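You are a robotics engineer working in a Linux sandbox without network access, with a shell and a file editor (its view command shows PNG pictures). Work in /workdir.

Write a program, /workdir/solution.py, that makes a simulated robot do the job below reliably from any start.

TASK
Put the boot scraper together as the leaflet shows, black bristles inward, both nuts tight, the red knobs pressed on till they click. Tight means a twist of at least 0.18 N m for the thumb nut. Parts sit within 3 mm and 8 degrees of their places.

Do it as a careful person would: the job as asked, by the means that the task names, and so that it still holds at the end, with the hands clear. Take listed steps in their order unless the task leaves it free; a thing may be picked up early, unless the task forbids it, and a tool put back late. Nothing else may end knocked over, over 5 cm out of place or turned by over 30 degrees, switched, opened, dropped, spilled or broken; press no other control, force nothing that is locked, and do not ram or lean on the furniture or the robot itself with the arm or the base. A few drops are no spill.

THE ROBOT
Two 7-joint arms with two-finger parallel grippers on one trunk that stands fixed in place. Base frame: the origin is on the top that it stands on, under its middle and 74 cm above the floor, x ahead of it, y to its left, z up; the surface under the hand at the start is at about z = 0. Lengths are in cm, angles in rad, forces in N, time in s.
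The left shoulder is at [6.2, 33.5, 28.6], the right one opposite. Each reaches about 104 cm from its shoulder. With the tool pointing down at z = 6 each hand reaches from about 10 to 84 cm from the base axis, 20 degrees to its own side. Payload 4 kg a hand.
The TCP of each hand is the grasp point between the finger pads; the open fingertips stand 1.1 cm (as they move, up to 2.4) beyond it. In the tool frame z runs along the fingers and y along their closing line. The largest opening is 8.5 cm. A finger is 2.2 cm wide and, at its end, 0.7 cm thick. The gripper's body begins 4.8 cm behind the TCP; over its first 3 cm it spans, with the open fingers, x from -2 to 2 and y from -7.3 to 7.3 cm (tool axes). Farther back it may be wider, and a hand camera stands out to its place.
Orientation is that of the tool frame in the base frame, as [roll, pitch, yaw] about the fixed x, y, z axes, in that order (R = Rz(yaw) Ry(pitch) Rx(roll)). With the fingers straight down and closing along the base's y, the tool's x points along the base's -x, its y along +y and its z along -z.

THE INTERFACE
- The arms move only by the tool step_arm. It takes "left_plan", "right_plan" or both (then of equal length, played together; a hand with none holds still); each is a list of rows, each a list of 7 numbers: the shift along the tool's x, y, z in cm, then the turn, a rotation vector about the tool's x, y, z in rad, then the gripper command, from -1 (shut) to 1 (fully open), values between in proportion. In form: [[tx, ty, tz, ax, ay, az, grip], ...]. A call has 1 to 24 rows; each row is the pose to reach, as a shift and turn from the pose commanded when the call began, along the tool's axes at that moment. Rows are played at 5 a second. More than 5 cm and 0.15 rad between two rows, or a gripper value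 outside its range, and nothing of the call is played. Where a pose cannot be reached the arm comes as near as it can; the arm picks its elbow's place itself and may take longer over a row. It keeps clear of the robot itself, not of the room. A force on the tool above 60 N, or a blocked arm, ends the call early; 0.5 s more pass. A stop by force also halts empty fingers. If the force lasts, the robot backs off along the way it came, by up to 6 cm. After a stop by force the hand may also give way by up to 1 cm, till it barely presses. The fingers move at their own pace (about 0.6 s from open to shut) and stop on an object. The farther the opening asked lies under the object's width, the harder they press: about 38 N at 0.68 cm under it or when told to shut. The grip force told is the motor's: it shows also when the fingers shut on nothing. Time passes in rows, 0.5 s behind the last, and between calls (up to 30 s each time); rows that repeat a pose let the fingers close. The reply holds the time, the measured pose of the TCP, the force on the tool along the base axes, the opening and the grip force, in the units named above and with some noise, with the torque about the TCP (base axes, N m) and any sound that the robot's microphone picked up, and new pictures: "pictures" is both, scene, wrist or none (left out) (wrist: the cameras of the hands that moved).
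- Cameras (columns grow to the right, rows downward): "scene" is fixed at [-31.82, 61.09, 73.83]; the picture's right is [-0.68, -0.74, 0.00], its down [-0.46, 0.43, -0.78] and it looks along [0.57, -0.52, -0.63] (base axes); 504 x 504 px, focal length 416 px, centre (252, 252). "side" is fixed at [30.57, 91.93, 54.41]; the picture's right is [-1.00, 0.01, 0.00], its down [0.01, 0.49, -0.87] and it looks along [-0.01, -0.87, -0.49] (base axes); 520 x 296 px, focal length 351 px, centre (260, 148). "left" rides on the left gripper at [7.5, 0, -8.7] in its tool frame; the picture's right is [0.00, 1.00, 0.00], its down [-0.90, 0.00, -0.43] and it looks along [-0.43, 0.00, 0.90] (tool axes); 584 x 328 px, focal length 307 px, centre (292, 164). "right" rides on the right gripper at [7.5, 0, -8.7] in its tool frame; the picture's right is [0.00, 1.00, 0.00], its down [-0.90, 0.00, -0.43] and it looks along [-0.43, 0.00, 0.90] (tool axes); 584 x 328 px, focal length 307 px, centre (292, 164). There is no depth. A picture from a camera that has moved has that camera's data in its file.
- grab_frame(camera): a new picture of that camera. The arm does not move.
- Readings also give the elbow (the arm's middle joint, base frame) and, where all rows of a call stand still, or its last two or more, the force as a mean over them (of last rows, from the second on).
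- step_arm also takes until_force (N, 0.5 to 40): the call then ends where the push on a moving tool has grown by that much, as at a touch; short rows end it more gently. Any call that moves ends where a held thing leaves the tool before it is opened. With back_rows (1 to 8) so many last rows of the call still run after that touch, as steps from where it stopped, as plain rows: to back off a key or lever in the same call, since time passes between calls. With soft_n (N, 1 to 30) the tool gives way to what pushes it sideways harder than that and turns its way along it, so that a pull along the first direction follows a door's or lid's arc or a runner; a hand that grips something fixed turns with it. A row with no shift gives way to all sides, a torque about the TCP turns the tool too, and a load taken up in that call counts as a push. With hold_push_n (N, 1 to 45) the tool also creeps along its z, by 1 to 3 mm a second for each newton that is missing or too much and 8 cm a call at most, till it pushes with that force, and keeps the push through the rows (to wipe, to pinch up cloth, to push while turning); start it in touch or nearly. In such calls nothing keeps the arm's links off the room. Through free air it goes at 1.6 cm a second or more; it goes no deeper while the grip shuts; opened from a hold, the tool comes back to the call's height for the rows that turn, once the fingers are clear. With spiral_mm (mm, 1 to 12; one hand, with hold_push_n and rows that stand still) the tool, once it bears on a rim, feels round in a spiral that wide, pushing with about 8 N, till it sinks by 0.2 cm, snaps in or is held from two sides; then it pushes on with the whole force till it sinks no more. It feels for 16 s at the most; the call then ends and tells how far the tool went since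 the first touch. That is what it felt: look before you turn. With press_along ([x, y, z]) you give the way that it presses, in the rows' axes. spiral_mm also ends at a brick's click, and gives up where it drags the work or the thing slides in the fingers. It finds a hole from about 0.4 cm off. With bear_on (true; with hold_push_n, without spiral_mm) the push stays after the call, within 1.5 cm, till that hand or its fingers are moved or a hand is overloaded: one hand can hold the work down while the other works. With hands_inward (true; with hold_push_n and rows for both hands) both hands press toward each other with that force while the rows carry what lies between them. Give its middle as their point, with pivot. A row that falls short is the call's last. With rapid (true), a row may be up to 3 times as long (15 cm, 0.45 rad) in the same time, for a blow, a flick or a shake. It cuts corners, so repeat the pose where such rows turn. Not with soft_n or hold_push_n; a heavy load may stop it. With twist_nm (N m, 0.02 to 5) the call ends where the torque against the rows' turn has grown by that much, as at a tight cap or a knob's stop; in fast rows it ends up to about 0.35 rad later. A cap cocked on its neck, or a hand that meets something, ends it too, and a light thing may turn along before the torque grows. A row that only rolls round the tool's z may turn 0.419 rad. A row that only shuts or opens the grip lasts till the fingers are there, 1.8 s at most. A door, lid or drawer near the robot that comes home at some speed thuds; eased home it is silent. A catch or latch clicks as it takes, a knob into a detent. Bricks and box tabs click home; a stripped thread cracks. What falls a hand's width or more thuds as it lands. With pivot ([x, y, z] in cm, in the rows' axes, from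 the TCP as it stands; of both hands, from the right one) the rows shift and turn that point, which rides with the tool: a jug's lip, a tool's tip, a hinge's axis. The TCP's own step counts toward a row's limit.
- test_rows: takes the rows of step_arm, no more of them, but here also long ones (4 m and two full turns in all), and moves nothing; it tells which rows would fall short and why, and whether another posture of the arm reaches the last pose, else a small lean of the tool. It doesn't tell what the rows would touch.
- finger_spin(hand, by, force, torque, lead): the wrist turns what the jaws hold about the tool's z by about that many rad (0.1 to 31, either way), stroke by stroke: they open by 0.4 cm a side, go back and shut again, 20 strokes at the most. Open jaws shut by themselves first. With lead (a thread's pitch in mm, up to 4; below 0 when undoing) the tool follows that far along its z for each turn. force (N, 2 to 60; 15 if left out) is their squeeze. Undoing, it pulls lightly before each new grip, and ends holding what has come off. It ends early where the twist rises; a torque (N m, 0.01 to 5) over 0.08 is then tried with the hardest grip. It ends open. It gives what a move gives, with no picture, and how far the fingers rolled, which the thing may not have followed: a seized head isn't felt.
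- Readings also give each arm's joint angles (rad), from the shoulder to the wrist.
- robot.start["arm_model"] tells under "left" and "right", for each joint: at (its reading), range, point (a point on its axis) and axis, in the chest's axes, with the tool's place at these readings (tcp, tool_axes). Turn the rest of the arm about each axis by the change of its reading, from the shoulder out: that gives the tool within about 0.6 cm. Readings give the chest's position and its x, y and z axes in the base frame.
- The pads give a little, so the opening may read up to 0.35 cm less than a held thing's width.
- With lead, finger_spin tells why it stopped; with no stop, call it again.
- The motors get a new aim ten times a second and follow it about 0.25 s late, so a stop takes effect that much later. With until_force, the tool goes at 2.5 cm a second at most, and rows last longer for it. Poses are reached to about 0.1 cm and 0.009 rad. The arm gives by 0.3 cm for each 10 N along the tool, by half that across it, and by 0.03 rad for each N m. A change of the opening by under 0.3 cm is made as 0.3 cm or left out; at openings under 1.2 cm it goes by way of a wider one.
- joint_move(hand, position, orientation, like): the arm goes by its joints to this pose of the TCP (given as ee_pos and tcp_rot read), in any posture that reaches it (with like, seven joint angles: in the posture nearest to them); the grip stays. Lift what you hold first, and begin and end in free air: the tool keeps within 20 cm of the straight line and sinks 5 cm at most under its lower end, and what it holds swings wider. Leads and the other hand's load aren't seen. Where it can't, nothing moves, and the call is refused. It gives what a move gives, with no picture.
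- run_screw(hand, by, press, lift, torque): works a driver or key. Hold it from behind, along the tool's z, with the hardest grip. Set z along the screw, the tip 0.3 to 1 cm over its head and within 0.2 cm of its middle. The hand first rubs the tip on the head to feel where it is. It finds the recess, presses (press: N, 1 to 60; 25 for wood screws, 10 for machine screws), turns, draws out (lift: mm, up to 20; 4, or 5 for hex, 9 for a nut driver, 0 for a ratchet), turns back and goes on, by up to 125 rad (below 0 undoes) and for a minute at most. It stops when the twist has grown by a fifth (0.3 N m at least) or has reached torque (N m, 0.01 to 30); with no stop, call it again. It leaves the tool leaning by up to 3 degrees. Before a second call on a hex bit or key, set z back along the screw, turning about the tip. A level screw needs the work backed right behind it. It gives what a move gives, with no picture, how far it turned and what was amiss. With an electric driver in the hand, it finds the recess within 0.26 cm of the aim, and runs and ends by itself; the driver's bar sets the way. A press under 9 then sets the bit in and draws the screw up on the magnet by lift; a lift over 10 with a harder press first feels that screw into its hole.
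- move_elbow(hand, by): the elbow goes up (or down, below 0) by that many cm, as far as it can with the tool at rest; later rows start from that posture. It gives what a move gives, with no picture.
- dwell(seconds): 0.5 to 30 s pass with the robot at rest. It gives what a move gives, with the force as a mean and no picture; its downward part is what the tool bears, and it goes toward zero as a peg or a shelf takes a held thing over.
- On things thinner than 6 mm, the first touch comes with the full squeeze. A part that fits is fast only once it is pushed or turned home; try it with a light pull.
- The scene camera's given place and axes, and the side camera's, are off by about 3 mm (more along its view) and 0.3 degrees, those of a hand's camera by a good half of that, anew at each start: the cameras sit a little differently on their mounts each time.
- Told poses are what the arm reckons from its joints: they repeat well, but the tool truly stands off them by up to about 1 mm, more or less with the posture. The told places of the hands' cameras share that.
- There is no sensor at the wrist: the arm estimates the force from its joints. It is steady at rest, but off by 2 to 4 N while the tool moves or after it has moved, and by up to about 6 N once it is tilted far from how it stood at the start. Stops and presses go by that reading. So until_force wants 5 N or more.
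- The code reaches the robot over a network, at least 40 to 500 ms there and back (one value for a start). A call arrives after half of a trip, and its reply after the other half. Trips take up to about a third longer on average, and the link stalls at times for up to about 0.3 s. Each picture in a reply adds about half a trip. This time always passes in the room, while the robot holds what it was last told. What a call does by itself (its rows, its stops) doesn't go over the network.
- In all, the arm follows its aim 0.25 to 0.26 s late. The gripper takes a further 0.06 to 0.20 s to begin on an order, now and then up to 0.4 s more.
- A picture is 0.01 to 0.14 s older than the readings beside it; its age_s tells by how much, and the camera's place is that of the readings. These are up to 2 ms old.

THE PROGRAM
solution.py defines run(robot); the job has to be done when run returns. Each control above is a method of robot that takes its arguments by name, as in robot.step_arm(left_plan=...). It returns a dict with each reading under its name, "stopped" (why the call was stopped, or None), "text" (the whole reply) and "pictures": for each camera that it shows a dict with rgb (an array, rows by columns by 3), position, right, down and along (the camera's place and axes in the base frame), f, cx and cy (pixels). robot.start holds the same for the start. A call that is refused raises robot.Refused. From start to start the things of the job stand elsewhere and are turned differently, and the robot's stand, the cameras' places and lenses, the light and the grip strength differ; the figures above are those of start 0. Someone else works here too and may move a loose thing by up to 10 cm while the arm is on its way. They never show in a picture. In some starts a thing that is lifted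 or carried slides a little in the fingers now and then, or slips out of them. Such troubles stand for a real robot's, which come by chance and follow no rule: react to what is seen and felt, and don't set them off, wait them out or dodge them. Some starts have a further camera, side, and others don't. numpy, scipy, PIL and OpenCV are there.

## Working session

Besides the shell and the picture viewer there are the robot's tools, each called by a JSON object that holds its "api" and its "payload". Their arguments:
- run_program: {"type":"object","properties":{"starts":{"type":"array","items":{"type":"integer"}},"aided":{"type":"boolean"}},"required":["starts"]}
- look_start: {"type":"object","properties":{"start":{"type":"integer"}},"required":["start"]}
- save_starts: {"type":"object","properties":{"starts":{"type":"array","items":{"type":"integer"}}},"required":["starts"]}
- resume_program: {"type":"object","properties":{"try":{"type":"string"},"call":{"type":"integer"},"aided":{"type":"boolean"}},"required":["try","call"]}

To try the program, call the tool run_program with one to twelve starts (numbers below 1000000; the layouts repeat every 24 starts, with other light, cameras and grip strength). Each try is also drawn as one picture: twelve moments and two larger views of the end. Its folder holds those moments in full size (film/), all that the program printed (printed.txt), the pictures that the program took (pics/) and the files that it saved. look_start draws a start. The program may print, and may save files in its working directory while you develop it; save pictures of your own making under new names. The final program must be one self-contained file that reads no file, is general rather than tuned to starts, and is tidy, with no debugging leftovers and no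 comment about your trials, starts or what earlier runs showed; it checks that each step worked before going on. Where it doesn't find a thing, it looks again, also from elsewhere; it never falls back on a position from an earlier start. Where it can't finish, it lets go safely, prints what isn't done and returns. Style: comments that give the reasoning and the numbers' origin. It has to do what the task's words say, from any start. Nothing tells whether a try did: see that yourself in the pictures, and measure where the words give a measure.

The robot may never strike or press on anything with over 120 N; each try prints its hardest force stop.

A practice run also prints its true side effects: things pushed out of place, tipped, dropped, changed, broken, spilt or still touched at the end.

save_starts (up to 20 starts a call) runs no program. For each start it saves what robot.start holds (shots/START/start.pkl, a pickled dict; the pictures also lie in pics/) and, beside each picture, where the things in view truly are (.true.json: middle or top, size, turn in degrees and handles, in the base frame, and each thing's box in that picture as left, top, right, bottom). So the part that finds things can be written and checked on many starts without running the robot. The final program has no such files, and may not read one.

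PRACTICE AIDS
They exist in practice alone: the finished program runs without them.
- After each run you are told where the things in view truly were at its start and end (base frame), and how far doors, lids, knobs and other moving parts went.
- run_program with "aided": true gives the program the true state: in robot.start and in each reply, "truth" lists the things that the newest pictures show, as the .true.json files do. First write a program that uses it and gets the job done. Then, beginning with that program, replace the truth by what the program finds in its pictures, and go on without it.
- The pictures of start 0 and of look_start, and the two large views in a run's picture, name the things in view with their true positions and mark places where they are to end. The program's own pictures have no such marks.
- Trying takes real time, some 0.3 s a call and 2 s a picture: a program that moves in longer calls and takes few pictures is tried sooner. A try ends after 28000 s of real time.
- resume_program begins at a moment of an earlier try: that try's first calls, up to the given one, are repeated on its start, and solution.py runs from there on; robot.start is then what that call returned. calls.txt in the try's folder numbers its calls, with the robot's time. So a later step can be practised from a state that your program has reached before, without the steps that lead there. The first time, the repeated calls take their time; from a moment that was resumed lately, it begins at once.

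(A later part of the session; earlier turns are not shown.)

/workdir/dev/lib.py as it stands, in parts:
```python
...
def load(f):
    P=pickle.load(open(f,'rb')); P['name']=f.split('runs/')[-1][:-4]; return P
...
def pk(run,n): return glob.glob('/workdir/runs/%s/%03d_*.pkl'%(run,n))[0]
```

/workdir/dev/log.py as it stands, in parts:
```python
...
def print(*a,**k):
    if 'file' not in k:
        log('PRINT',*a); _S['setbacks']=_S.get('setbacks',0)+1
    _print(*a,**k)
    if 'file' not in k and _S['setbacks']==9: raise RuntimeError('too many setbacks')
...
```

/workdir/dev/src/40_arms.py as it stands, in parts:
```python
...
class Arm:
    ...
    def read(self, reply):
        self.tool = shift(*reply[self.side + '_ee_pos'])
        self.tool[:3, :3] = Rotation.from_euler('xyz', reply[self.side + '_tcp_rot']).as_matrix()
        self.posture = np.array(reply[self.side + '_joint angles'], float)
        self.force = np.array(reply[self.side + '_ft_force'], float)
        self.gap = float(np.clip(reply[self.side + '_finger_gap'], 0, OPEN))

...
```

View /workdir/tmp/o.png

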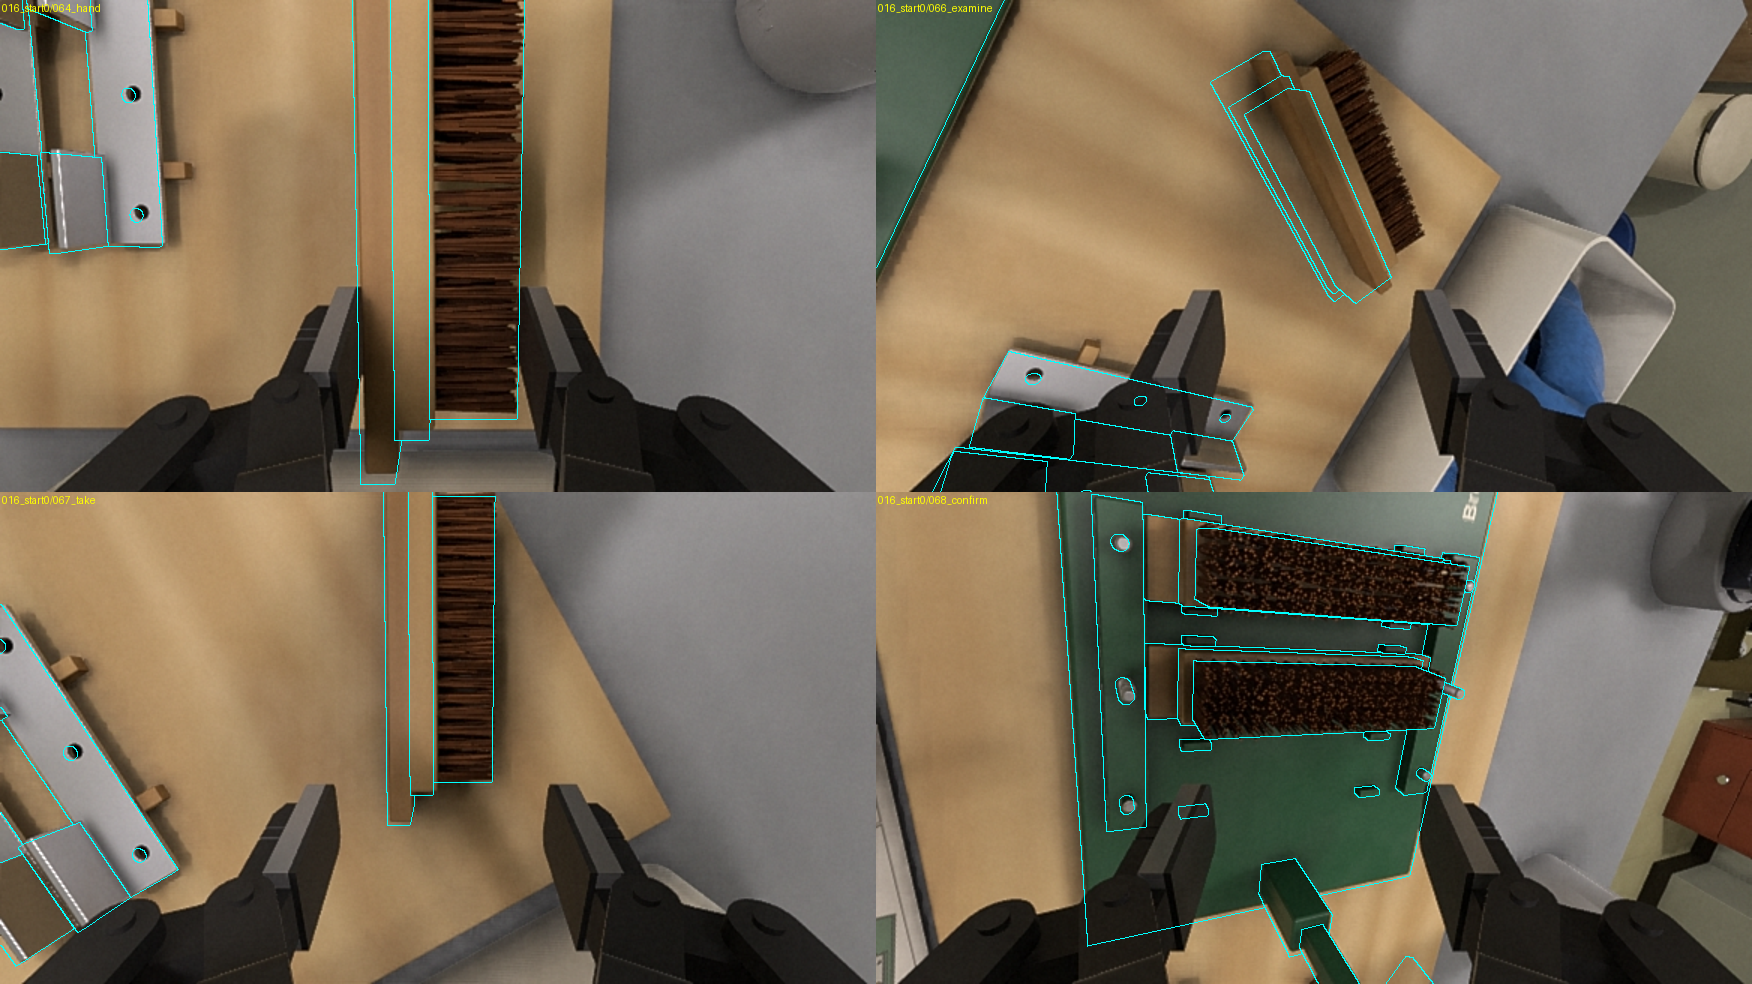

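```bash
cd /workdir; grep -v "  joint \|  view \|step_ \|base_in" runs/016_start0/log.txt | awk '$1>170 && $1<1250' | grep -v "SETBACK" | cut -c1-170
```

```text
 173.2    hand: ev 1168/1159 edges 0.71 of 894 key 1.6 shows True slid by [-0.02 -0.01  0.08] [-0.    0.53  0.07]
 173.2    in hand moved [-0.02  0.01  0.01] [-0.25  0.32  0.59] err [ 0.09 -0.02  0.17] tilt 2/0
 184.6 insert seat 1 left slant 0 open +0.6
 184.6    hand: ev 2018/2006 edges 0.69 of 900 key 2.2 shows True slid by [-0.   -0.    0.01] [-0.48  0.07 -0.04]
 184.6    in hand moved [-0.08 -0.03 -0.01] [-0.3  -0.06 -0.5 ] err [-0.08 -0.03  0.28] tilt 0/2
 186.7    hand: ev 1997/2028 edges 0.70 of 900 key 2.2 shows True slid by [ 0.01 -0.01 -0.03] [-0.5  -0.18 -0.  ]
 186.7    in hand moved [ 0.05 -0.01  0.  ] [-0.02 -0.02 -0.08] err [-0.09  0.05  0.25] tilt 0/2
 191.6    insert -> True off [0.02 0.16 0.2 ] cpu 0.9
 201.0    confirm [ 0.09 -0.06  0.07  0.52 -0.01  0.08] True 2
 201.0    confirm -> True sole brush err [-0.11 -0.08 -0.  ] tilt 0/0 cpu 0.3
 201.0 examine sole brush at [-20.2  23.    1.6] tilt 92
 209.9    examine -> sole brush at [-20.3  23.    1.5] tilt 92 err [-0.03 -0.09 -0.11] tilt 92/92 cpu 0.6
 209.9 take sole brush left slant 50 open +1.4 hold [-6.47  2.82  2.18]
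 230.2    hand: ev 2255/2310 edges 0.77 of 1104 key 2.0 shows True slid by [-0.31 -0.05  0.28] [ 0.06 -0.47 -0.15]
 230.2    in hand moved [-0.13 -0.01 -0.01] [ 0.32 -3.38  0.07] err [-0.06  0.04  0.29] tilt 92/92
 230.2 put_down 
 230.2 PRINT Setback: no clear way for the left arm.
 230.2 put_down 
 246.3    put_down ->  cpu 0.6
 260.3    confirm [ 0.1  -0.09  0.11 -0.61  0.54  0.66] True 2
 260.3    confirm -> True sole brush err [-0.   -0.18 -0.  ] tilt 0/0 cpu 0.5
 266.7    confirm [ 0.09 -0.05  0.07  0.25  0.03 -0.23] True 2
 266.7    confirm -> True sole brush err [-0.11 -0.08 -0.  ] tilt 0/0 cpu 0.4
 266.7 survey 
 286.7    survey -> base [34.06 10.77  0.  ] missing [0, 0, 0, 0, 0] cpu 7.7
 286.7 examine sole brush at [-28.   34.1   1.6] tilt 93
 304.4    examine -> sole brush at [-28.1  34.2   1.6] tilt 92 err [ 0.02 -0.07  0.01] tilt 92/92 cpu 0.6
 304.4 take sole brush left slant 35 open +1.4 hold [-4.25  3.    2.18]
 326.3    hand: ev 3081/3077 edges 0.89 of 1205 key 1.7 shows True slid by [-0.    0.    0.01] [-0.05  0.02 -0.03]
 326.3    in hand moved [0.02 0.05 0.05] [ 0.26  0.01 -0.  ] err [-0.05 -0.09 -0.04] tilt 93/92
 326.3 put_down 
 336.1 PRINT Setback: a sole brush slipped from the fingers.
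 342.3    confirm [ 0.03 -0.04  0.06  0.65  0.03  0.11] True 2
 342.3    confirm -> True sole brush err [ 0.06 -0.23 -0.  ] tilt 0/0 cpu 0.5
 348.3    confirm [ 0.09 -0.01 -0.04  0.59  0.23  0.11] True 2
 348.3    confirm -> True sole brush err [-0.04 -0.13 -0.  ] tilt 0/0 cpu 0.5
 348.3 survey 
 366.6    survey -> base [34.03 10.81  0.  ] missing [0, 0, 0, 0, 0] cpu 9.2
 366.6 examine sole brush at [-11.7  34.9   2.8] tilt 92
 384.2    examine -> sole brush at [-11.6  35.    2.7] tilt 93 err [ 0.1  -0.   -0.14] tilt 93/92 cpu 0.9
 384.2 take sole brush left slant 20 open +1.4 hold [-2.25 -3.01  2.18]
 407.0    hand: ev 1531/1559 edges 0.88 of 809 key 2.1 shows True slid by [ 0.05  0.03 -0.16] [-0.12  0.66  0.04]
 407.0    in hand moved [-0.01 -0.   -0.02] [-0.18  0.72 -0.35] err [-0.05 -0.03 -0.1 ] tilt 92/92
 407.0 put_down 
 407.0    REFUSED joint_move the robot refused a move (it found no way there; nothing moved)
 433.9    put_down ->  cpu 1.0
 433.9 examine sole brush at [-6.  30.   3.4] tilt 0
 439.0    examine -> sole brush at [-8.7 30.   2.8] tilt 90 err [ 0.07 -0.03  0.01] tilt 90/90 cpu 0.8
 439.0 take sole brush left slant 20 open +1.4 hold [-3.75  3.01  2.18]
 460.9    hand: ev 2024/1958 edges 0.88 of 1160 key 2.1 shows True slid by [-0.02 -0.05 -0.01] [1.7  1.01 0.78]
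 460.9    in hand moved [ 0.12 -0.02 -0.01] [ 0.5   0.57 -0.16] err [-0.01 -0.07  0.08] tilt 91/92
 460.9 put_down 
 473.7    put_down ->  cpu 0.5
 473.7 examine sole brush at [-9.  30.   3.4] tilt 0
 478.5    examine -> sole brush at [-11.3  31.5   2.7] tilt 90 err [-0.02 -0.03 -0.05] tilt 90/90 cpu 0.6
 478.5 take sole brush left slant 20 open +1.4 hold [-3.75  3.01  2.18]
 497.1 PRINT Setback: the fingers didn't shut on the sole brush.
 506.4    confirm [ 0.06 -0.04  0.05  2.38 -0.24 -0.12] True 2
 506.4    confirm -> True sole brush err [ 0.03 -0.19 -0.  ] tilt 0/0 cpu 0.5
 513.4    confirm [ 0.07 -0.05  0.05  0.79  0.3  -0.07] True 2
 513.4    confirm -> True sole brush err [-0.07 -0.09 -0.  ] tilt 0/0 cpu 0.4
 513.4 survey 
 532.1    survey -> base [33.99 10.83  0.  ] missing [0, 0, 0, 0, 0] cpu 6.4
 532.1 examine sole brush at [-2.  29.4  2.7] tilt 90
 546.8    examine -> sole brush at [-1.9 29.5  2.8] tilt 90 err [ 0.05 -0.07 -0.04] tilt 90/90 cpu 0.7
 546.8 take sole brush left slant 0 open +1.4 hold [-3.    2.76  2.18]
 569.9    hand: ev 2010/2081 edges 0.83 of 1153 key 1.6 shows True slid by [ 0.27  0.02 -0.2 ] [ 0.54 -0.32 -0.03]
 569.9    in hand moved [ 0.08 -0.01 -0.04] [ 0.26 -0.   -0.25] err [-0.1  -0.13  0.02] tilt 90/90
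 569.9 put_down 
 583.4    put_down ->  cpu 0.6
 583.4 examine sole brush at [-6.  30.   3.4] tilt 0
 588.1    examine -> sole brush at [-8.9 30.   2.8] tilt 90 err [ 0.01 -0.02 -0.02] tilt 90/90 cpu 0.6
 588.1 take sole brush left slant 20 open +1.4 hold [-3.75  3.01  2.18]
 608.8    hand: ev 2085/1961 edges 0.86 of 1178 key 2.1 shows True slid by [ 0.02 -0.05 -0.06] [1.8  1.45 0.86]
 608.8    in hand moved [ 0.06 -0.03 -0.03] [ 0.42  0.29 -0.28] err [-0.03 -0.12  0.1 ] tilt 91/92
 608.8 put_down 
 621.9    put_down ->  cpu 0.5
 621.9 examine sole brush at [-9.  30.   3.4] tilt 0
 626.7    examine -> sole brush at [-11.3  31.4   2.8] tilt 90 err [-0.01 -0.02 -0.03] tilt 90/90 cpu 0.6
 626.7 take sole brush left slant 20 open +1.4 hold [-2.25 -3.01  2.18]
 647.8    hand: ev 1473/1500 edges 0.88 of 801 key 2.3 shows True slid by [0.01 0.   0.  ] [-0.01  1.56  0.21]
 647.8    in hand moved [ 0.03  0.02 -0.01] [ 0.05  0.18 -0.59] err [-0.06 -0.08 -0.04] tilt 90/90
 647.8 put_down 
 660.6    put_down ->  cpu 0.5
 660.6 examine sole brush at [-6.  30.   3.4] tilt 0
 665.4    examine -> sole brush at [-8.9 29.9  2.8] tilt 90 err [ 0.02 -0.04 -0.  ] tilt 90/90 cpu 0.6
 665.4 take sole brush left slant 20 open +1.4 hold [-3.75  3.01  2.18]
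 686.1    hand: ev 2011/1932 edges 0.88 of 1179 key 2.2 shows True slid by [-0.03 -0.05 -0.  ] [1.66 1.12 0.79]
 686.1    in hand moved [ 0.12 -0.02  0.  ] [ 0.23  0.54 -0.28] err [-0.06 -0.15  0.08] tilt 91/90
 686.1 put_down 
 699.1    put_down ->  cpu 0.5
 699.1 examine sole brush at [-9.  30.   3.4] tilt 0
 703.8    examine -> sole brush at [-11.4  31.5   2.7] tilt 90 err [ 0.04 -0.04 -0.06] tilt 90/90 cpu 0.5
 703.8 take sole brush left slant 20 open +1.4 hold [-2.25 -3.01  2.18]
 723.5    hand: ev 1432/1444 edges 0.89 of 820 key 2.0 shows True slid by [ 0.   -0.03 -0.05] [ 1.58 -0.4   0.5 ]
 723.5    in hand moved [-0.01 -0.01 -0.02] [0.18 0.48 0.06] err [-0.06  0.01 -0.06] tilt 90/90
 723.5 put_down 
 736.5    put_down ->  cpu 0.5
 736.5 examine sole brush at [-6.  30.   3.4] tilt 0
 741.2    examine -> sole brush at [-8.9 30.   2.7] tilt 90 err [-0.01 -0.08 -0.06] tilt 90/90 cpu 0.6
 741.2 take sole brush left slant 20 open +1.4 hold [-3.75  3.01  2.18]
 762.0    hand: ev 1966/1982 edges 0.89 of 1154 key 2.1 shows True slid by [-0.   -0.04 -0.07] [1.78 1.9  0.98]
 762.0    in hand moved [ 0.05 -0.03 -0.05] [ 0.22  0.29 -0.05] err [ 0.   -0.11  0.03] tilt 90/90
 762.0 put_down 
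 775.0    put_down ->  cpu 0.6
 775.0 examine sole brush at [-9.  30.   3.4] tilt 0
 779.8    examine -> sole brush at [-11.5  31.5   2.8] tilt 92 err [ 0.07 -0.07 -0.03] tilt 92/92 cpu 0.6
 779.8 take sole brush left slant 20 open +1.4 hold [-2.25 -3.01  2.18]
 800.3    hand: ev 1499/1516 edges 0.88 of 821 key 2.1 shows True slid by [ 0.02 -0.01 -0.05] [0.33 0.48 0.26]
 800.3    in hand moved [ 0.02 -0.04 -0.03] [-0.01  0.23  0.29] err [-0.02 -0.01  0.03] tilt 92/93
 800.3 put_down 
 803.9 PRINT Setback: a sole brush slipped from the fingers.
 812.0    confirm [ 0.05 -0.02  0.03  0.28 -0.19  0.01] True 2
 812.0    confirm -> True sole brush err [-0.01 -0.17 -0.  ] tilt 0/0 cpu 0.5
 818.4    confirm [ 0.06 -0.03  0.02  0.56  0.24  0.09] True 2
 818.4    confirm -> True sole brush err [-0.11 -0.07 -0.  ] tilt 0/0 cpu 0.4
 818.4 survey 
 836.9    survey -> base [34.02 10.82  0.  ] missing [0, 0, 0, 0, 0] cpu 7.4
 836.9 examine sole brush at [-12.4  34.3   2.9] tilt 92
 853.0    examine -> sole brush at [-12.4  34.4   2.7] tilt 93 err [ 0.1  -0.09 -0.12] tilt 93/92 cpu 0.8
 853.0 take sole brush left slant 21 open +1.4 hold [-2.25 -3.01  2.18]
 875.6    hand: ev 1507/1524 edges 0.90 of 811 key 2.1 shows True slid by [ 0.01  0.01 -0.04] [-0.03  0.27  0.02]
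 875.6    in hand moved [-0.   -0.01 -0.01] [-0.08  0.55 -0.29] err [-0.03 -0.03 -0.01] tilt 93/93
 875.6 put_down 
 875.6    REFUSED joint_move the robot refused a move (it found no way there; nothing moved)
 875.6    REFUSED joint_move the robot refused a move (it found no way there; nothing moved)
 902.9    put_down ->  cpu 1.0
 902.9 examine sole brush at [-9.  30.   3.4] tilt 0
 908.1    examine -> sole brush at [-11.8  30.    2.8] tilt 90 err [-0.01 -0.01 -0.04] tilt 90/90 cpu 0.6
 908.1 take sole brush left slant 20 open +1.4 hold [-3.75  3.01  2.18]
 929.6    hand: ev 2007/2048 edges 0.89 of 1153 key 2.1 shows True slid by [-0.05 -0.05 -0.01] [1.58 1.43 0.83]
 929.6    in hand moved [ 0.06 -0.02 -0.03] [0.25 0.32 0.01] err [-0.04 -0.1   0.  ] tilt 90/90
 929.6 put_down 
 942.4    put_down ->  cpu 0.5
 942.4 examine sole brush at [-9.  30.   3.4] tilt 0
 947.1    examine -> sole brush at [-11.3  31.4   2.7] tilt 90 err [ 0.06 -0.06 -0.07] tilt 90/90 cpu 0.6
 947.1 take sole brush left slant 20 open +1.4 hold [-2.25 -3.01  2.18]
 968.2    hand: ev 1433/1460 edges 0.89 of 795 key 2.0 shows True slid by [ 0.02 -0.    0.  ] [0.1  0.78 0.16]
 968.2    in hand moved [ 0.03 -0.02 -0.02] [ 0.11  0.03 -0.2 ] err [ 0.02  0.02 -0.04] tilt 90/90
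 968.2 put_down 
 974.1 PRINT Setback: a sole brush slipped from the fingers.
 982.0    confirm [ 0.05  0.01 -0.    0.14 -0.1  -0.03] True 2
 982.0    confirm -> True sole brush err [ 0.02 -0.18 -0.  ] tilt 0/0 cpu 0.6
 988.5    confirm [ 0.07 -0.03  0.01  0.57  0.33  0.18] True 2
 988.5    confirm -> True sole brush err [-0.08 -0.08 -0.  ] tilt 0/0 cpu 0.5
 988.5 survey 
1006.7    survey -> base [34.03 10.79  0.  ] missing [0, 0, 0, 0, 0] cpu 7.9
1006.7 examine sole brush at [-12.7  30.1   2.8] tilt 90
1023.2    examine -> sole brush at [-12.6  30.3   2.7] tilt 90 err [ 0.06 -0.04 -0.08] tilt 90/90 cpu 0.9
1023.2 take sole brush left slant 20 open +1.4 hold [-3.75  3.01  2.18]
1054.2    hand: ev 2001/2026 edges 0.87 of 1163 key 2.2 shows True slid by [-0.03 -0.08  0.03] [2.73 0.7  1.17]
1054.2    in hand moved [0.09 0.   0.01] [ 0.45 -0.24  0.14] err [ 0.   -0.14  0.12] tilt 90/90
1054.2 put_down 
1067.4    put_down ->  cpu 0.5
1067.4 examine sole brush at [-9.  30.   3.4] tilt 0
1072.1    examine -> sole brush at [-11.3  31.7   2.8] tilt 90 err [ 0.01 -0.01 -0.04] tilt 90/90 cpu 0.6
1072.1 take sole brush left slant 20 open +1.4 hold [-2.25 -3.01  2.18]
1093.0    hand: ev 1468/1470 edges 0.87 of 820 key 2.2 shows True slid by [ 0.02  0.01 -0.08] [0.24 0.85 0.23]
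1093.0    in hand moved [-0.06  0.01 -0.02] [ 0.24  0.49 -0.11] err [-0.01 -0.02  0.  ] tilt 91/91
1093.0 put_down 
1105.6    put_down ->  cpu 0.5
1105.6 examine sole brush at [-12.   30.    3.4] tilt 0
1110.9    examine -> sole brush at [-14.9  30.    2.7] tilt 90 err [ 0.03 -0.09 -0.05] tilt 90/90 cpu 0.5
1110.9 take sole brush left slant 20 open +1.4 hold [-3.75  3.01  2.18]
1132.2    hand: ev 2124/2043 edges 0.90 of 1148 key 2.4 shows True slid by [-0.1  -0.06 -0.  ] [1.94 2.16 1.05]
1132.2    in hand moved [-0.01 -0.01 -0.04] [ 0.14  0.25 -0.11] err [ 0.06 -0.07  0.02] tilt 92/90
1132.2 put_down 
1145.7    put_down ->  cpu 0.5
1145.7 examine sole brush at [-9.  30.   3.4] tilt 0
1150.5    examine -> sole brush at [-7.3 29.2  3.4] tilt 0 err [-0.01 -0.11 -0.01] tilt 0/0 cpu 0.5
1150.5 take sole brush left slant 20 open +1.4 hold [-2.3   0.    3.21]
1170.2    hand: ev 2186/2181 edges 0.69 of 1054 key 1.9 shows True slid by [-0.01  0.01 -0.13] [ 0.16 -1.01 -0.07]
1170.2    in hand moved [-0.04  0.03 -0.02] [ 0.34 -0.76  0.45] err [ 0.04 -0.04  0.  ] tilt 1/0
1176.8 insert seat 2 left slant 19 open +0.6
1176.8    hand: ev 2532/2550 edges 0.83 of 1051 key 2.2 shows True slid by [-0.02  0.   -0.2 ] [ 0.09 -1.42 -0.02]
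1176.8    in hand moved [ 0.09 -0.01 -0.04] [-0.1   0.08 -0.25] err [ 0.09 -0.09  0.05] tilt 0/1
1178.8    hand: ev 2474/2498 edges 0.83 of 1051 key 2.1 shows True slid by [-0.01  0.01 -0.16] [ 0.   -1.14 -0.08]
1178.8    in hand moved [ 0.   -0.01  0.  ] [ 0.06 -0.17  0.01] err [ 0.13 -0.01 -0.01] tilt 0/1
1183.6    insert -> True off [-0.08  0.14 -0.01] cpu 0.6
1190.9    confirm [-0.    0.02 -0.    0.26  0.19 -0.23] True 2
1190.9    confirm -> True sole brush err [ 0.03 -0.21 -0.  ] tilt 0/0 cpu 0.3
1190.9 examine clamp bar at [11.5 27.1  3.5] tilt 0
1197.9    examine -> clamp bar at [11.6 27.1  3.5] tilt 0 err [ 0.02 -0.09 -0.04] tilt 0/0 cpu 0.8
1197.9 take clamp bar left slant 0 open +1.4 hold [-4.91  1.03  2.91]
1212.6    hand: ev 2317/2323 edges 0.73 of 1721 key 0.9 shows True slid by [ 0.01  0.01 -0.01] [ 0.01 -0.04  0.01]
1212.6    in hand moved [0.03 0.02 0.01] [0.17 0.14 0.29] err [-0.02 -0.04 -0.11] tilt 1/0
1215.9 insert seat 3 left slant 0 open +0.6
1215.9    hand: ev 3158/3176 edges 0.73 of 1723 key 1.8 shows True slid by [ 0.    0.01 -0.  ] [ 0.07 -0.03  0.05]
1215.9    in hand moved [-0.    0.04  0.01] [ 0.06  0.02 -0.12] err [-0.01 -0.   -0.13] tilt 0/1
1218.0    hand: ev 3061/3056 edges 0.72 of 1711 key 1.7 shows True slid by [ 0.    0.01 -0.  ] [ 0.06 -0.13  0.03]
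1218.0    in hand moved [-0.   -0.01  0.02] [-0.15 -1.95 -0.1 ] err [ 0.05 -0.02 -0.17] tilt 2/1
1223.0    insert -> True off [-0.03  0.15 -0.11] cpu 0.8
1230.7    confirm [ 0.08 -0.08  0.06  0.03 -0.75  0.04] True 2
1230.7    confirm -> True clamp bar err [-0.02 -0.11 -0.  ] tilt 0/2 cpu 0.3
1230.7 examine clamp bar at [ 6.1 27.1  3.4] tilt 0
1236.1    examine -> clamp bar at [ 6.1 27.1  3.4] tilt 0 err [ 0.02 -0.09 -0.06] tilt 0/0 cpu 0.7
1236.1 take clamp bar left slant 0 open +1.4 hold [4.91 1.03 2.91]
```

```bash
cd /workdir; sed -n 296,400p runs/016_start1/log.txt | grep -v "  joint " | cut -c1-200
```

```text
 400.1       step_ l 2 {} [74.54  6.9   4.34] F [-0.1  1.3  0.5] Mz 0.26 gap 3.19 
 401.1       step_ l 2 {'until_force': 15} [74.48  6.91  5.36] F [-0.7  1.2 -2.4] Mz 0.3 gap 3.19 
 404.4       step_ l 9 {'until_force': 15} [72.39  8.14 11.86] F [-0.1 -2.5 -3.1] Mz 0.32 gap 3.19 
 404.4     view 068_hand
 404.4    hand: ev 1862/1908 edges 0.80 of 878 key 2.4 shows True slid by [-0.03  0.01 -0.44] [-0.07 -3.37 -0.03]
 404.4    in hand moved [-0.   -0.01 -0.07] [-0.09 -0.97  0.03] err [-0.05  0.08  0.06] tilt 1/0
 410.5 insert seat 2 left slant 19 open +0.6
 410.5     view 069_hand
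 410.5    hand: ev 1720/1756 edges 0.70 of 879 key 2.0 shows True slid by [-0.01  0.02 -0.22] [ 0.26 -1.11 -0.17]
 410.5    in hand moved [-0.03  0.01  0.04] [0.03 0.96 0.02] err [0.01 0.04 0.05] tilt 1/2
 410.5    base_in -> [ 0.05 -0.06 -0.13 -0.09  0.03 -0.03] cpu 0.0
 412.4       step_ l 1 {'until_force': 12} [55.92 -0.21  7.11] F [ 0.5  0.4 -0.1] Mz 0.16 gap 3.19 
 412.4     view 070_hand
 412.4    hand: ev 1760/1793 edges 0.63 of 880 key 2.2 shows True slid by [-0.03  0.02 -0.33] [-0.26 -2.92 -0.09]
 412.4    in hand moved [ 0.02 -0.01 -0.01] [-0.28  0.56  0.05] err [-0.02  0.11  0.07] tilt 0/0
 412.4    base_in -> [ 0.05 -0.08 -0.11 -0.26  0.12  0.02] cpu 0.0
 413.6       step_ l 1 {'until_force': 12} [55.95 -0.27  6.71] F [ 0.8 -0.2 -0.3] Mz 0.22 gap 3.19 
 415.4       step_ l 5 {'until_force': 8.0} [55.97 -0.34  5.77] F [0.4 0.  1.5] Mz 0.32 gap 3.19 stopped in row 5 (left hand): the force on the tool changed by as much as was asked; the commanded pose
 416.9       step_ l 5 {'hold_push_n': 10} [56.05 -0.32  5.78] F [-4.1  0.  10.4] Mz 0.56 gap 3.19 
 416.9    insert -> True off [ 0.15 -0.09  0.18] cpu 0.7
 418.6       step_ l 2 {} [56.05 -0.29  5.77] F [-0.8 -1.4 -0.4] Mz 0.44 gap 3.79 
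 421.5       step_ l 7 {'until_force': 20} [55.98 -0.29 11.14] F [-0.2 -0.4 -0.4] Mz -0.16 gap 3.79 
 421.5     view 071_fit
 427.1     view 072_confirm
 427.1    base_in -> [ 0.09 -0.06 -0.12  0.03  0.1   0.03] cpu 0.1
 427.1    confirm [ 0.08 -0.03  0.54 -3.79 -0.21  0.22] True 2
 433.8     view 073_confirm
 433.8    base_in -> [ 0.09 -0.05 -0.1   0.08  0.15  0.04] cpu 0.1
 433.8    confirm [ 0.03 -0.04  0.55 -4.02  0.49 -0.11] True 3
 438.0     view 074_confirm
 438.0    base_in -> [ 0.09 -0.05 -0.1   0.08  0.17  0.02] cpu 0.1
 438.0    confirm [ 0.05 -0.06  0.54 -4.02  0.24  0.05] True 4
 438.0    confirm -> False sole brush err [-0.22  0.14 -0.5 ] tilt 0/4 cpu 1.3
 438.0    fit SETBACK a sole brush doesn't sit in its place
 438.0    move SETBACK a sole brush doesn't sit in its place
 438.0 PRINT Setback: a sole brush doesn't sit in its place.
 440.5     view 075_confirm
 444.0     view 076_confirm
 444.0    base_in -> [ 0.1  -0.06 -0.08 -0.05  0.13  0.04] cpu 0.1
 444.0    confirm [ 0.01 -0.    0.08 -0.26  0.26  0.08] True 2
 444.0    confirm -> True sole brush err [-0.12  0.04 -0.  ] tilt 0/0 cpu 0.4
 445.9     view 077_confirm
 449.3     view 078_confirm
 449.3    base_in -> [ 0.09 -0.07 -0.12 -0.01  0.15 -0.11] cpu 0.1
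 449.3    confirm [ 0.03 -0.03  0.07  0.01  0.97 -0.08] True 2
 449.3    confirm -> True sole brush err [-0.22  0.05 -0.  ] tilt 0/0 cpu 0.5
 449.3 survey 
 454.0     view 079_survey
 455.7     view 080_survey
 458.9     view 081_survey
 461.8     view 082_survey
 463.7     view 083_survey
 473.9     view 084_survey
 475.6     view 085_survey
 477.8     view 086_survey
 477.8    survey -> base [50.88 -3.99  0.  ] missing [0, 0, 0, 0, 0] cpu 17.1
 477.8 examine sole brush at [-0.3  5.1  6.4] tilt 15
 488.9     view 087_examine
 492.3     view 088_examine
 492.3    examine -> sole brush at [0.1 5.2 5.7] tilt 1 err [0.01 0.   0.61] tilt 1/4 cpu 0.7
 492.3 take sole brush left slant 1 open +0.9 hold [-3.    0.    2.97]
 494.4       step_ l 2 {} [50.4  -6.37 19.87] F [-0.2 -1.1  0. ] Mz 0.53 gap 4.13 
 497.7     view 089_take
 500.4       step_ l 2 {'until_force': 12} [56.01 -7.19  8.9 ] F [ 0.3 -1.7  0.7] Mz 0.26 gap 4.13 
 502.0       step_ l 5 {'until_force': 12} [56.03 -7.2   6.45] F [ 0.1 -2.4  0.1] Mz 0.22 gap 4.13 
 503.1       step_ l 2 {} [56.03 -7.21  6.46] F [ 0.1 -2.3  0.5] Mz 0.21 gap 3.19 
 504.1       step_ l 2 {'until_force': 15} [56.1  -7.25  7.43] F [-0.2 -2.1 -2.5] Mz 0.14 gap 3.19 
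 507.5       step_ l 9 {'until_force': 15} [56.01 -7.21 14.39] F [-0.1  0.2 -2.6] Mz 0.31 gap 3.19 
 507.5     view 090_hand
 507.5    hand: ev 1716/1727 edges 0.80 of 889 key 1.9 shows True slid by [-0.06  0.    0.28] [-0.37  1.85 -0.08]
 507.5    in hand moved [0.04 0.   0.05] [-0.05  0.66 -0.17] err [ 0.04 -0.23  0.57] tilt 1/4
 509.1 insert seat 2 left slant 1 open +0.6
 509.1     view 091_hand
 509.1    hand: ev 1690/1698 edges 0.77 of 889 key 1.8 shows True slid by [-0.07  0.02  0.34] [-0.37  2.15 -0.22]
 509.1    in hand moved [-0.02 -0.01  0.01] [-0.09 -0.22 -0.01] err [ 0.02 -0.2   0.56] tilt 0/4
 509.1    base_in -> [ 0.1  -0.08 -0.14 -0.28  0.13 -0.11] cpu 0.0
 510.8       step_ l 1 {'until_force': 12} [55.97 -7.06  6.97] F [-0.1 -2.   0. ] Mz 0.08 gap 3.19 
 510.8     view 092_hand
 510.8    hand: ev 1695/1723 edges 0.84 of 890 key 1.8 shows True slid by [-0.07 -0.    0.33] [-0.37  1.94 -0.11]
 510.8    in hand moved [0.01 0.   0.  ] [ 0.06 -0.01  0.12] err [-0.01 -0.17  0.51] tilt 0/4
 510.8    base_in -> [ 0.09 -0.08 -0.15 -0.24  0.1  -0.14] cpu 0.0
```

```bash
cd /workdir; sed -n 515,625p runs/016_start1/log.txt | grep -v "  joint " | cut -c1-170
```

```text
 655.9       step_ r 9 {'until_force': 15} [12.83 12.02 12.12] F [ 1.1 -0.8  0. ] Mz -0.16 gap 2.69 
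 655.9     view 114_hand
 655.9    hand: ev 394/397 edges 0.90 of 238 key 2.6 shows True slid by [ 0.01 -0.   -0.01] [ 0.53  0.31 -0.  ]
 655.9    in hand moved [-0.04  0.02  0.  ] [0.51 0.7  0.  ] err [ 0.1   0.03 -0.05] tilt 1/1
 661.4 insert seat 5 right slant 1 open +0.9
 661.4     view 115_hand
 661.4    hand: ev 352/367 edges 0.73 of 234 key 2.3 shows True slid by [-0.13 -0.01  0.16] [ 0.76 -1.19  0.  ]
 661.4    in hand moved [-0.03 -0.04  0.04] [-0.35 -1.48 -0.01] err [ 0.04 -0.02 -0.08] tilt 1/1
 661.4    base_in -> [ 0.07 -0.05 -0.14 -0.07  0.14  0.01] cpu 0.0
 663.0       step_ r 1 {'until_force': 12} [ 50.99 -12.39   8.9 ] F [ 0.4 -0.7 -0.9] Mz -0.07 gap 2.69 
 663.0     view 116_hand
 663.0    hand: ev 369/383 edges 0.77 of 233 key 2.3 shows True slid by [-0.09 -0.01  0.11] [ 0.34 -1.4  -0.  ]
 663.0    in hand moved [ 0.03 -0.   -0.01] [-0.01 -0.11 -0.  ] err [-0.03 -0.01 -0.11] tilt 0/2
 663.0    base_in -> [ 0.06 -0.05 -0.13 -0.    0.11  0.01] cpu 0.0
 664.2       step_ r 1 {'until_force': 12} [ 50.91 -12.41   8.4 ] F [ 1.2 -0.8 -0.3] Mz -0.07 gap 2.69 
 665.8       step_ r 5 {'until_force': 8.0} [ 51.01 -12.4    7.34] F [ 0.6 -0.9  5.9] Mz -0.11 gap 2.69 
 667.4       step_ r 5 {'hold_push_n': 10} [ 51.01 -12.4    7.34] F [-0.4 -1.2  8.3] Mz -0.12 gap 2.69 
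 667.4    insert -> True off [ 0.17 -0.09  0.57] cpu 0.5
 669.0       step_ r 2 {} [ 51.01 -12.4    7.33] F [2.  0.1 0.5] Mz -0.1 gap 3.55 
 672.0       step_ r 7 {'until_force': 20} [ 50.98 -12.39  12.87] F [ 0.8  0.2 -0.6] Mz -0.16 gap 3.55 
 672.0     view 117_fit
 675.0     view 118_confirm
 675.0    base_in -> [ 0.06 -0.06 -0.15 -0.23  0.15 -0.06] cpu 0.0
 675.0    confirm [-0.    0.    0.04 -0.01  1.11 -0.  ] True 2
 675.0    confirm -> True thumb nut err [-0.12  0.01 -0.  ] tilt 0/0 cpu 0.3
 675.0 tighten 
 676.6       step_ r 2 {} [ 45.81 -12.36  16.09] F [ 0.6 -0.3 -0.1] Mz -0.07 gap 3.96 
 679.5     view 119_tighten
 679.5    base_in -> [ 0.03 -0.05 -0.13 -0.07  0.07  0.06] cpu 0.0
 681.9       step_ r 7 {'until_force': 12} [ 50.84 -12.39   6.68] F [ 1.1 -0.4  0.8] Mz -0.06 gap 3.96 
 683.1       step_ r 2 {} [ 50.84 -12.39   6.69] F [ 1.3 -0.3  0.6] Mz -0.07 gap 3.17 
 684.1       step_ r 2 {} [ 50.92 -12.43   6.68] F [ 1.1 -0.7  0. ] Mz -0.09 gap 3.17 
 685.5       step_ r 2 {} [ 50.96 -12.36   6.68] F [3.5 0.5 0.2] Mz -0.12 gap 2.69 
 687.9       step_ r 9 {'hold_push_n': 6} [ 51.02 -12.41   6.66] F [ 1.7 -1.   7.7] Mz -0.09 gap 2.69 
 689.5       step_ r 2 {} [ 51.02 -12.41   6.65] F [-0.4 -0.3  0. ] Mz -0.1 gap 3.24 
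 691.1       step_ r 5 {} [ 50.83 -12.39   6.29] F [ 0.3 -0.6 -0.3] Mz -0.06 gap 3.24 
 692.1       step_ r 2 {} [ 50.85 -12.43   6.38] F [ 1.2 -0.2 -0.3] Mz -0.12 gap 3.24 
 693.5       step_ r 2 {} [ 50.94 -12.37   6.4 ] F [3.5 1.5 0. ] Mz -0.13 gap 2.64 
 696.3       step_ r 9 {'twist_nm': 0.3} [ 51.04 -12.34   6.39] F [4.8 0.5 0. ] Mz -0.07 gap 2.64 
 697.9       step_ r 2 {} [ 51.04 -12.34   6.39] F [ 0.7 -0.9  0.1] Mz -0.09 gap 3.19 
 699.4       step_ r 3 {} [ 50.85 -12.43   6.38] F [0.7 0.2 0.1] Mz -0.06 gap 3.19 
 700.8       step_ r 2 {} [ 50.88 -12.29   6.39] F [2.2 0.7 0.8] Mz -0.04 gap 2.57 
 703.0       step_ r 8 {'twist_nm': 0.3} [ 51.07 -12.28   6.37] F [ 6.2  2.2 -0.2] Mz -0.04 gap 2.57 
 704.6       step_ r 2 {} [ 51.09 -12.32   6.36] F [ 1.1 -1.7 -0.1] Mz -0.16 gap 3.24 
 706.2       step_ r 4 {} [ 50.84 -12.14   6.77] F [ 1.5 -0.1 -0.3] Mz -0.03 gap 3.24 the right upper arm leant on something, up to 30 N
 707.4       step_ r 2 {} [ 50.76 -12.1    6.75] F [ 1.8 -0.5  3.7] Mz -0.07 gap 2.57 the right upper arm leant on something, up to 31 N
 709.8       step_ r 9 {'twist_nm': 0.3} [ 51.19 -12.14   6.74] F [7.2 3.3 3.1] Mz -0.02 gap 2.57 the right upper arm leant on something, up to 21 N
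 711.4       step_ r 2 {} [ 51.19 -12.13   6.73] F [ 0.4 -1.6 -0.6] Mz -0.03 gap 3.24 
 713.4       step_ r 4 {} [ 50.87 -12.02   7.07] F [ 1.2 -2.6 -1.8] Mz -0.15 gap 3.24 the right upper arm leant on something, up to 59 N | hardest press of base, trunk or
 714.8       step_ r 2 {} [ 50.67 -11.99   7.13] F [-3.5 -4.7  2.3] Mz -0.15 gap 2.57 the right upper arm leant on something, up to 17 N | hardest press of base, trunk or
 718.0       step_ r 9 {'twist_nm': 0.3} [ 51.24 -12.03   7.12] F [5.2 1.8 0.2] Mz -0.04 gap 2.57 the right upper arm leant on something, up to 7 N | hardest press of bas
 719.6       step_ r 2 {} [ 51.25 -12.05   7.12] F [ 0.1  0.1 -0.1] Mz -0.07 gap 3.17 hardest press of base, trunk or arm so far: 56 N | stops so far: 1
 721.2       step_ r 4 {} [ 50.79 -11.28   7.61] F [ 5.7 -7.9  1.9] Mz -0.31 gap 3.19 the right upper arm leant on something, up to 66 N | hardest press of base, trunk or
 722.6       step_ r 2 {} [ 50.71 -11.35   7.58] F [-1.2 -1.3  1.2] Mz -0.04 gap 2.64 the right upper arm leant on something, up to 36 N | hardest press of base, trunk or
 724.3       step_ r 6 {'twist_nm': 0.3} [ 51.21 -11.46   7.64] F [-0.1 -1.5  0.7] Mz -0.13 gap 2.57 hardest press of base, trunk or arm so far: 60 N | stops so far: 2 | 
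 725.5       step_ r 2 {} [ 51.36 -11.51   7.61] F [ 1.3 -3.   0.1] Mz -0.01 gap 3.17 hardest press of base, trunk or arm so far: 60 N | stops so far: 2
 727.0       step_ r 3 {} [ 51.29 -11.35   8.19] F [ 1.6 -0.6 -0.4] Mz -0.07 gap 3.17 the right upper arm leant on something, up to 53 N | hardest press of base, trunk or
 728.4       step_ r 2 {} [ 51.22 -11.25   8.25] F [ 1.6 -0.7 -0.1] Mz -0.04 gap 0.00 the right upper arm leant on something, up to 9 N | hardest press of base, trunk or 
 729.8       step_ r 2 {} [ 51.15 -11.44   8.16] F [-0.3 -4.   2.5] Mz 0.02 gap 3.19 the right upper arm leant on something, up to 15 N | hardest press of base, trunk or 
 730.6       step_ r 1 {} [ 51.27 -11.33   8.15] F [0.  0.3 0.6] Mz -0.03 gap 3.19 the right upper arm leant on something, up to 9 N | hardest press of base, trunk or arm
 733.1       step_ r 5 {'until_force': 20} [ 50.93 -12.42  12.77] F [0.6 0.3 0.5] Mz -0.13 gap 3.19 hardest press of base, trunk or arm so far: 60 N | stops so far: 3
 733.1    tighten SETBACK a nut doesn't get tight
 733.1 PRINT Setback: a nut doesn't get tight.
 735.9     view 120_confirm
 738.5     view 121_confirm
 738.5    base_in -> [ 0.07  0.01 -0.11 -0.08  0.05  0.15] cpu 0.1
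 738.5    confirm [ 0.01  0.01 -0.04  0.78 -0.53  0.  ] True 2
 738.5    confirm -> True thumb nut err [-0.12  0.01  0.1 ] tilt 0/0 cpu 0.4
 738.5 survey 
 740.8     view 122_survey
 742.6     view 123_survey
 745.2     view 124_survey
 747.2     view 125_survey
 749.0     view 126_survey
 749.0    survey -> base [50.88 -3.97  0.  ] missing [0, 0, 0, 0, 0] cpu 4.8
 749.0 tighten 
 754.8       step_ r 2 {} [14.94  2.94 33.2 ] F [1.2 0.7 0.3] Mz 0.08 gap 4.01 hardest press of base, trunk or arm so far: 60 N | stops so far: 3
 763.6     view 127_tighten
 763.6    base_in -> [ 0.12  0.07 -0.12  0.33  0.07  0.01] cpu 0.0
 766.0       step_ r 7 {'until_force': 12} [ 51.05 -12.28   6.69] F [0.3 0.  0.3] Mz 0.07 gap 4.01 hardest press of base, trunk or arm so far: 60 N | stops so far: 3
 767.2       step_ r 2 {} [ 51.04 -12.27   6.69] F [ 0.8 -0.4  0.8] Mz 0.01 gap 3.19 hardest press of base, trunk or arm so far: 60 N | stops so far: 3
 768.4       step_ r 2 {} [ 51.08 -12.29   6.7 ] F [ 1.1 -0.9 -0.3] Mz -0.14 gap 3.19 hardest press of base, trunk or arm so far: 60 N | stops so far: 3
 769.8       step_ r 2 {} [ 50.96 -12.32   6.7 ] F [-1.5 -1.3  0.6] Mz -0.08 gap 2.69 hardest press of base, trunk or arm so far: 60 N | stops so far: 3
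 772.2       step_ r 9 {'hold_push_n': 6} [ 51.05 -12.34   6.69] F [-1.9 -2.4  6.3] Mz -0.05 gap 2.69 hardest press of base, trunk or arm so far: 60 N | stops so far: 3
 773.8       step_ r 2 {} [ 51.04 -12.34   6.69] F [ 0.1 -0.4  0.1] Mz -0.09 gap 3.24 hardest press of base, trunk or arm so far: 60 N | stops so far: 3
 775.5       step_ r 5 {} [ 51.04 -12.29   6.33] F [ 2.1 -1.2  0.5] Mz 0.0 gap 3.24 hardest press of base, trunk or arm so far: 60 N | stops so far: 3
 776.7       step_ r 2 {} [ 51.01 -12.36   6.37] F [ 0.9 -1.8 -0.3] Mz -0.07 gap 3.24 hardest press of base, trunk or arm so far: 60 N | stops so far: 3
 778.1       step_ r 2 {} [ 50.99 -12.37   6.39] F [-1.2 -3.2  0.5] Mz -0.13 gap 2.69 hardest press of base, trunk or arm so far: 60 N | stops so far: 3
 780.9       step_ r 9 {'twist_nm': 0.3} [ 51.05 -12.37   6.38] F [-0.8 -3.7  2. ] Mz -0.14 gap 2.69 hardest press of base, trunk or arm so far: 60 N | stops so far: 3
 782.5       step_ r 2 {} [ 51.05 -12.36   6.37] F [0.9 0.1 0.8] Mz -0.15 gap 3.24 hardest press of base, trunk or arm so far: 60 N | stops so far: 3
 784.0       step_ r 4 {} [ 51.09 -12.32   6.42] F [ 1.5 -2.2  0.8] Mz -0.14 gap 3.24 hardest press of base, trunk or arm so far: 60 N | stops so far: 3
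 785.4       step_ r 2 {} [ 51.01 -12.36   6.44] F [-0.2 -2.8  1. ] Mz -0.14 gap 2.69 hardest press of base, trunk or arm so far: 60 N | stops so far: 3
 789.0       step_ r 9 {'twist_nm': 0.3} [ 51.05 -12.36   6.43] F [ 0.  -3.   0.4] Mz 0.0 gap 2.69 hardest press of base, trunk or arm so far: 60 N | stops so far: 3
 790.6       step_ r 2 {} [ 51.05 -12.36   6.42] F [ 0.7 -0.4  0.4] Mz -0.02 gap 3.24 hardest press of base, trunk or arm so far: 60 N | stops so far: 3
 792.0       step_ r 3 {} [ 51.12 -12.36   6.36] F [ 1.3 -1.3  0.5] Mz -0.15 gap 3.24 hardest press of base, trunk or arm so far: 60 N | stops so far: 3
 793.4       step_ r 2 {} [ 50.99 -12.35   6.42] F [-0.5 -3.   0.6] Mz -0.09 gap 2.69 hardest press of base, trunk or arm so far: 60 N | stops so far: 3
 795.6       step_ r 8 {'twist_nm': 0.3} [ 51.06 -12.37   6.38] F [ 0.4 -4.   0.9] Mz 0.01 gap 2.69 hardest press of base, trunk or arm so far: 60 N | stops so far: 3
 796.8       step_ r 2 {} [ 51.09 -12.26   6.39] F [ 1.2 -2.7 -0.1] Mz -0.02 gap 3.19 hardest press of base, trunk or arm so far: 60 N | stops so far: 3
```

```bash
cd /workdir; grep -c "leant\|hardest press" runs/01[3-6]_*/log.txt; grep -h "leant" runs/016_start1/log.txt | sed -n '4p;7p' | cut -c100-600; ls runs/016_start1 | grep -v pkl; sed -n 1,3p runs/016_start1/calls.txt | cut -c1-300; awk '{print}' runs/016_start1/calls.txt | grep -n " 70[0-9]\.\| 69[0-9]\." | head -5 | cut -c1-300; python3 - <<'E'
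exec(open('/workdir/dev/lib.py').read())
for n in (119,120,127):
    P=load(pk('016_start1',n)); r=P['read']; print(n,P['side'],r['right_joint angles'],r['right_elbow'],r['left_joint angles'],r['left_elbow'],r['left_ee_pos'])
print(P['B'])
E
```

```text
runs/013_start3/log.txt:0
runs/013_start4/log.txt:0
runs/014_start0/log.txt:0
runs/014_start14/log.txt:0
runs/014_start3/log.txt:0
runs/014_start4/log.txt:0
runs/016_start0/log.txt:0
runs/016_start1/log.txt:457
runs/016_start22/log.txt:0
runs/016_start4/log.txt:0
runs/016_start5/log.txt:0
runs/016_start6/log.txt:0
er arm leant on something, up to 59 N | hardest press of base, trunk or arm so far: 56 N | stops so far: 1 | stopped in row 4 (right hand): the arm was blocked (upper arm on something outside); the commanded pose is now the measured one
er arm leant on something, up to 66 N | hardest press of base, trunk or arm so far: 60 N | stops so far: 2 | stopped in row 4 (right hand): the arm was blocked; the commanded pose is now the measured one
calls.txt
film
film.png
log.txt
pics
printed.txt
solution.py
1 9.2 s joint_move
2 11.7 s joint_move
3 11.8 s grab_frame
393:393 691.1 s step_arm
394:394 692.1 s step_arm
395:395 693.5 s step_arm
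396:396 696.3 s step_arm
397:397 697.9 s step_arm
119 right [0.433, 0.651, 0.01, 1.632, -0.01, 0.857, 1.152] [29.39, -22.8, 62.01] [-0.972, 0.012, 0.084, 1.55, -0.003, 1.58, 0.01] [5.91, 33.8, 70.7] [22.0, 60.77, 39.97]
120 right [0.613, 0.714, -0.3, 1.452, 0.63, 1.281, 1.075] [28.82, -17.7, 60.5] [-0.972, 0.012, 0.084, 1.55, -0.003, 1.58, 0.01] [5.91, 33.8, 70.7] [21.99, 60.77, 39.97]
127 right [0.419, 0.654, -0.012, 1.628, 0.009, 0.859, -2.004] [29.58, -23.1, 62.0] [-0.972, 0.012, 0.084, 1.55, -0.003, 1.58, 0.01] [5.91, 33.8, 70.7] [22.0, 60.77, 39.97]
[[ 0.002  1.     0.    50.882]
 [-1.     0.002  0.    -3.972]
 [ 0.    -0.     1.     0.   ]
 [ 0.     0.     0.     1.   ]]
```

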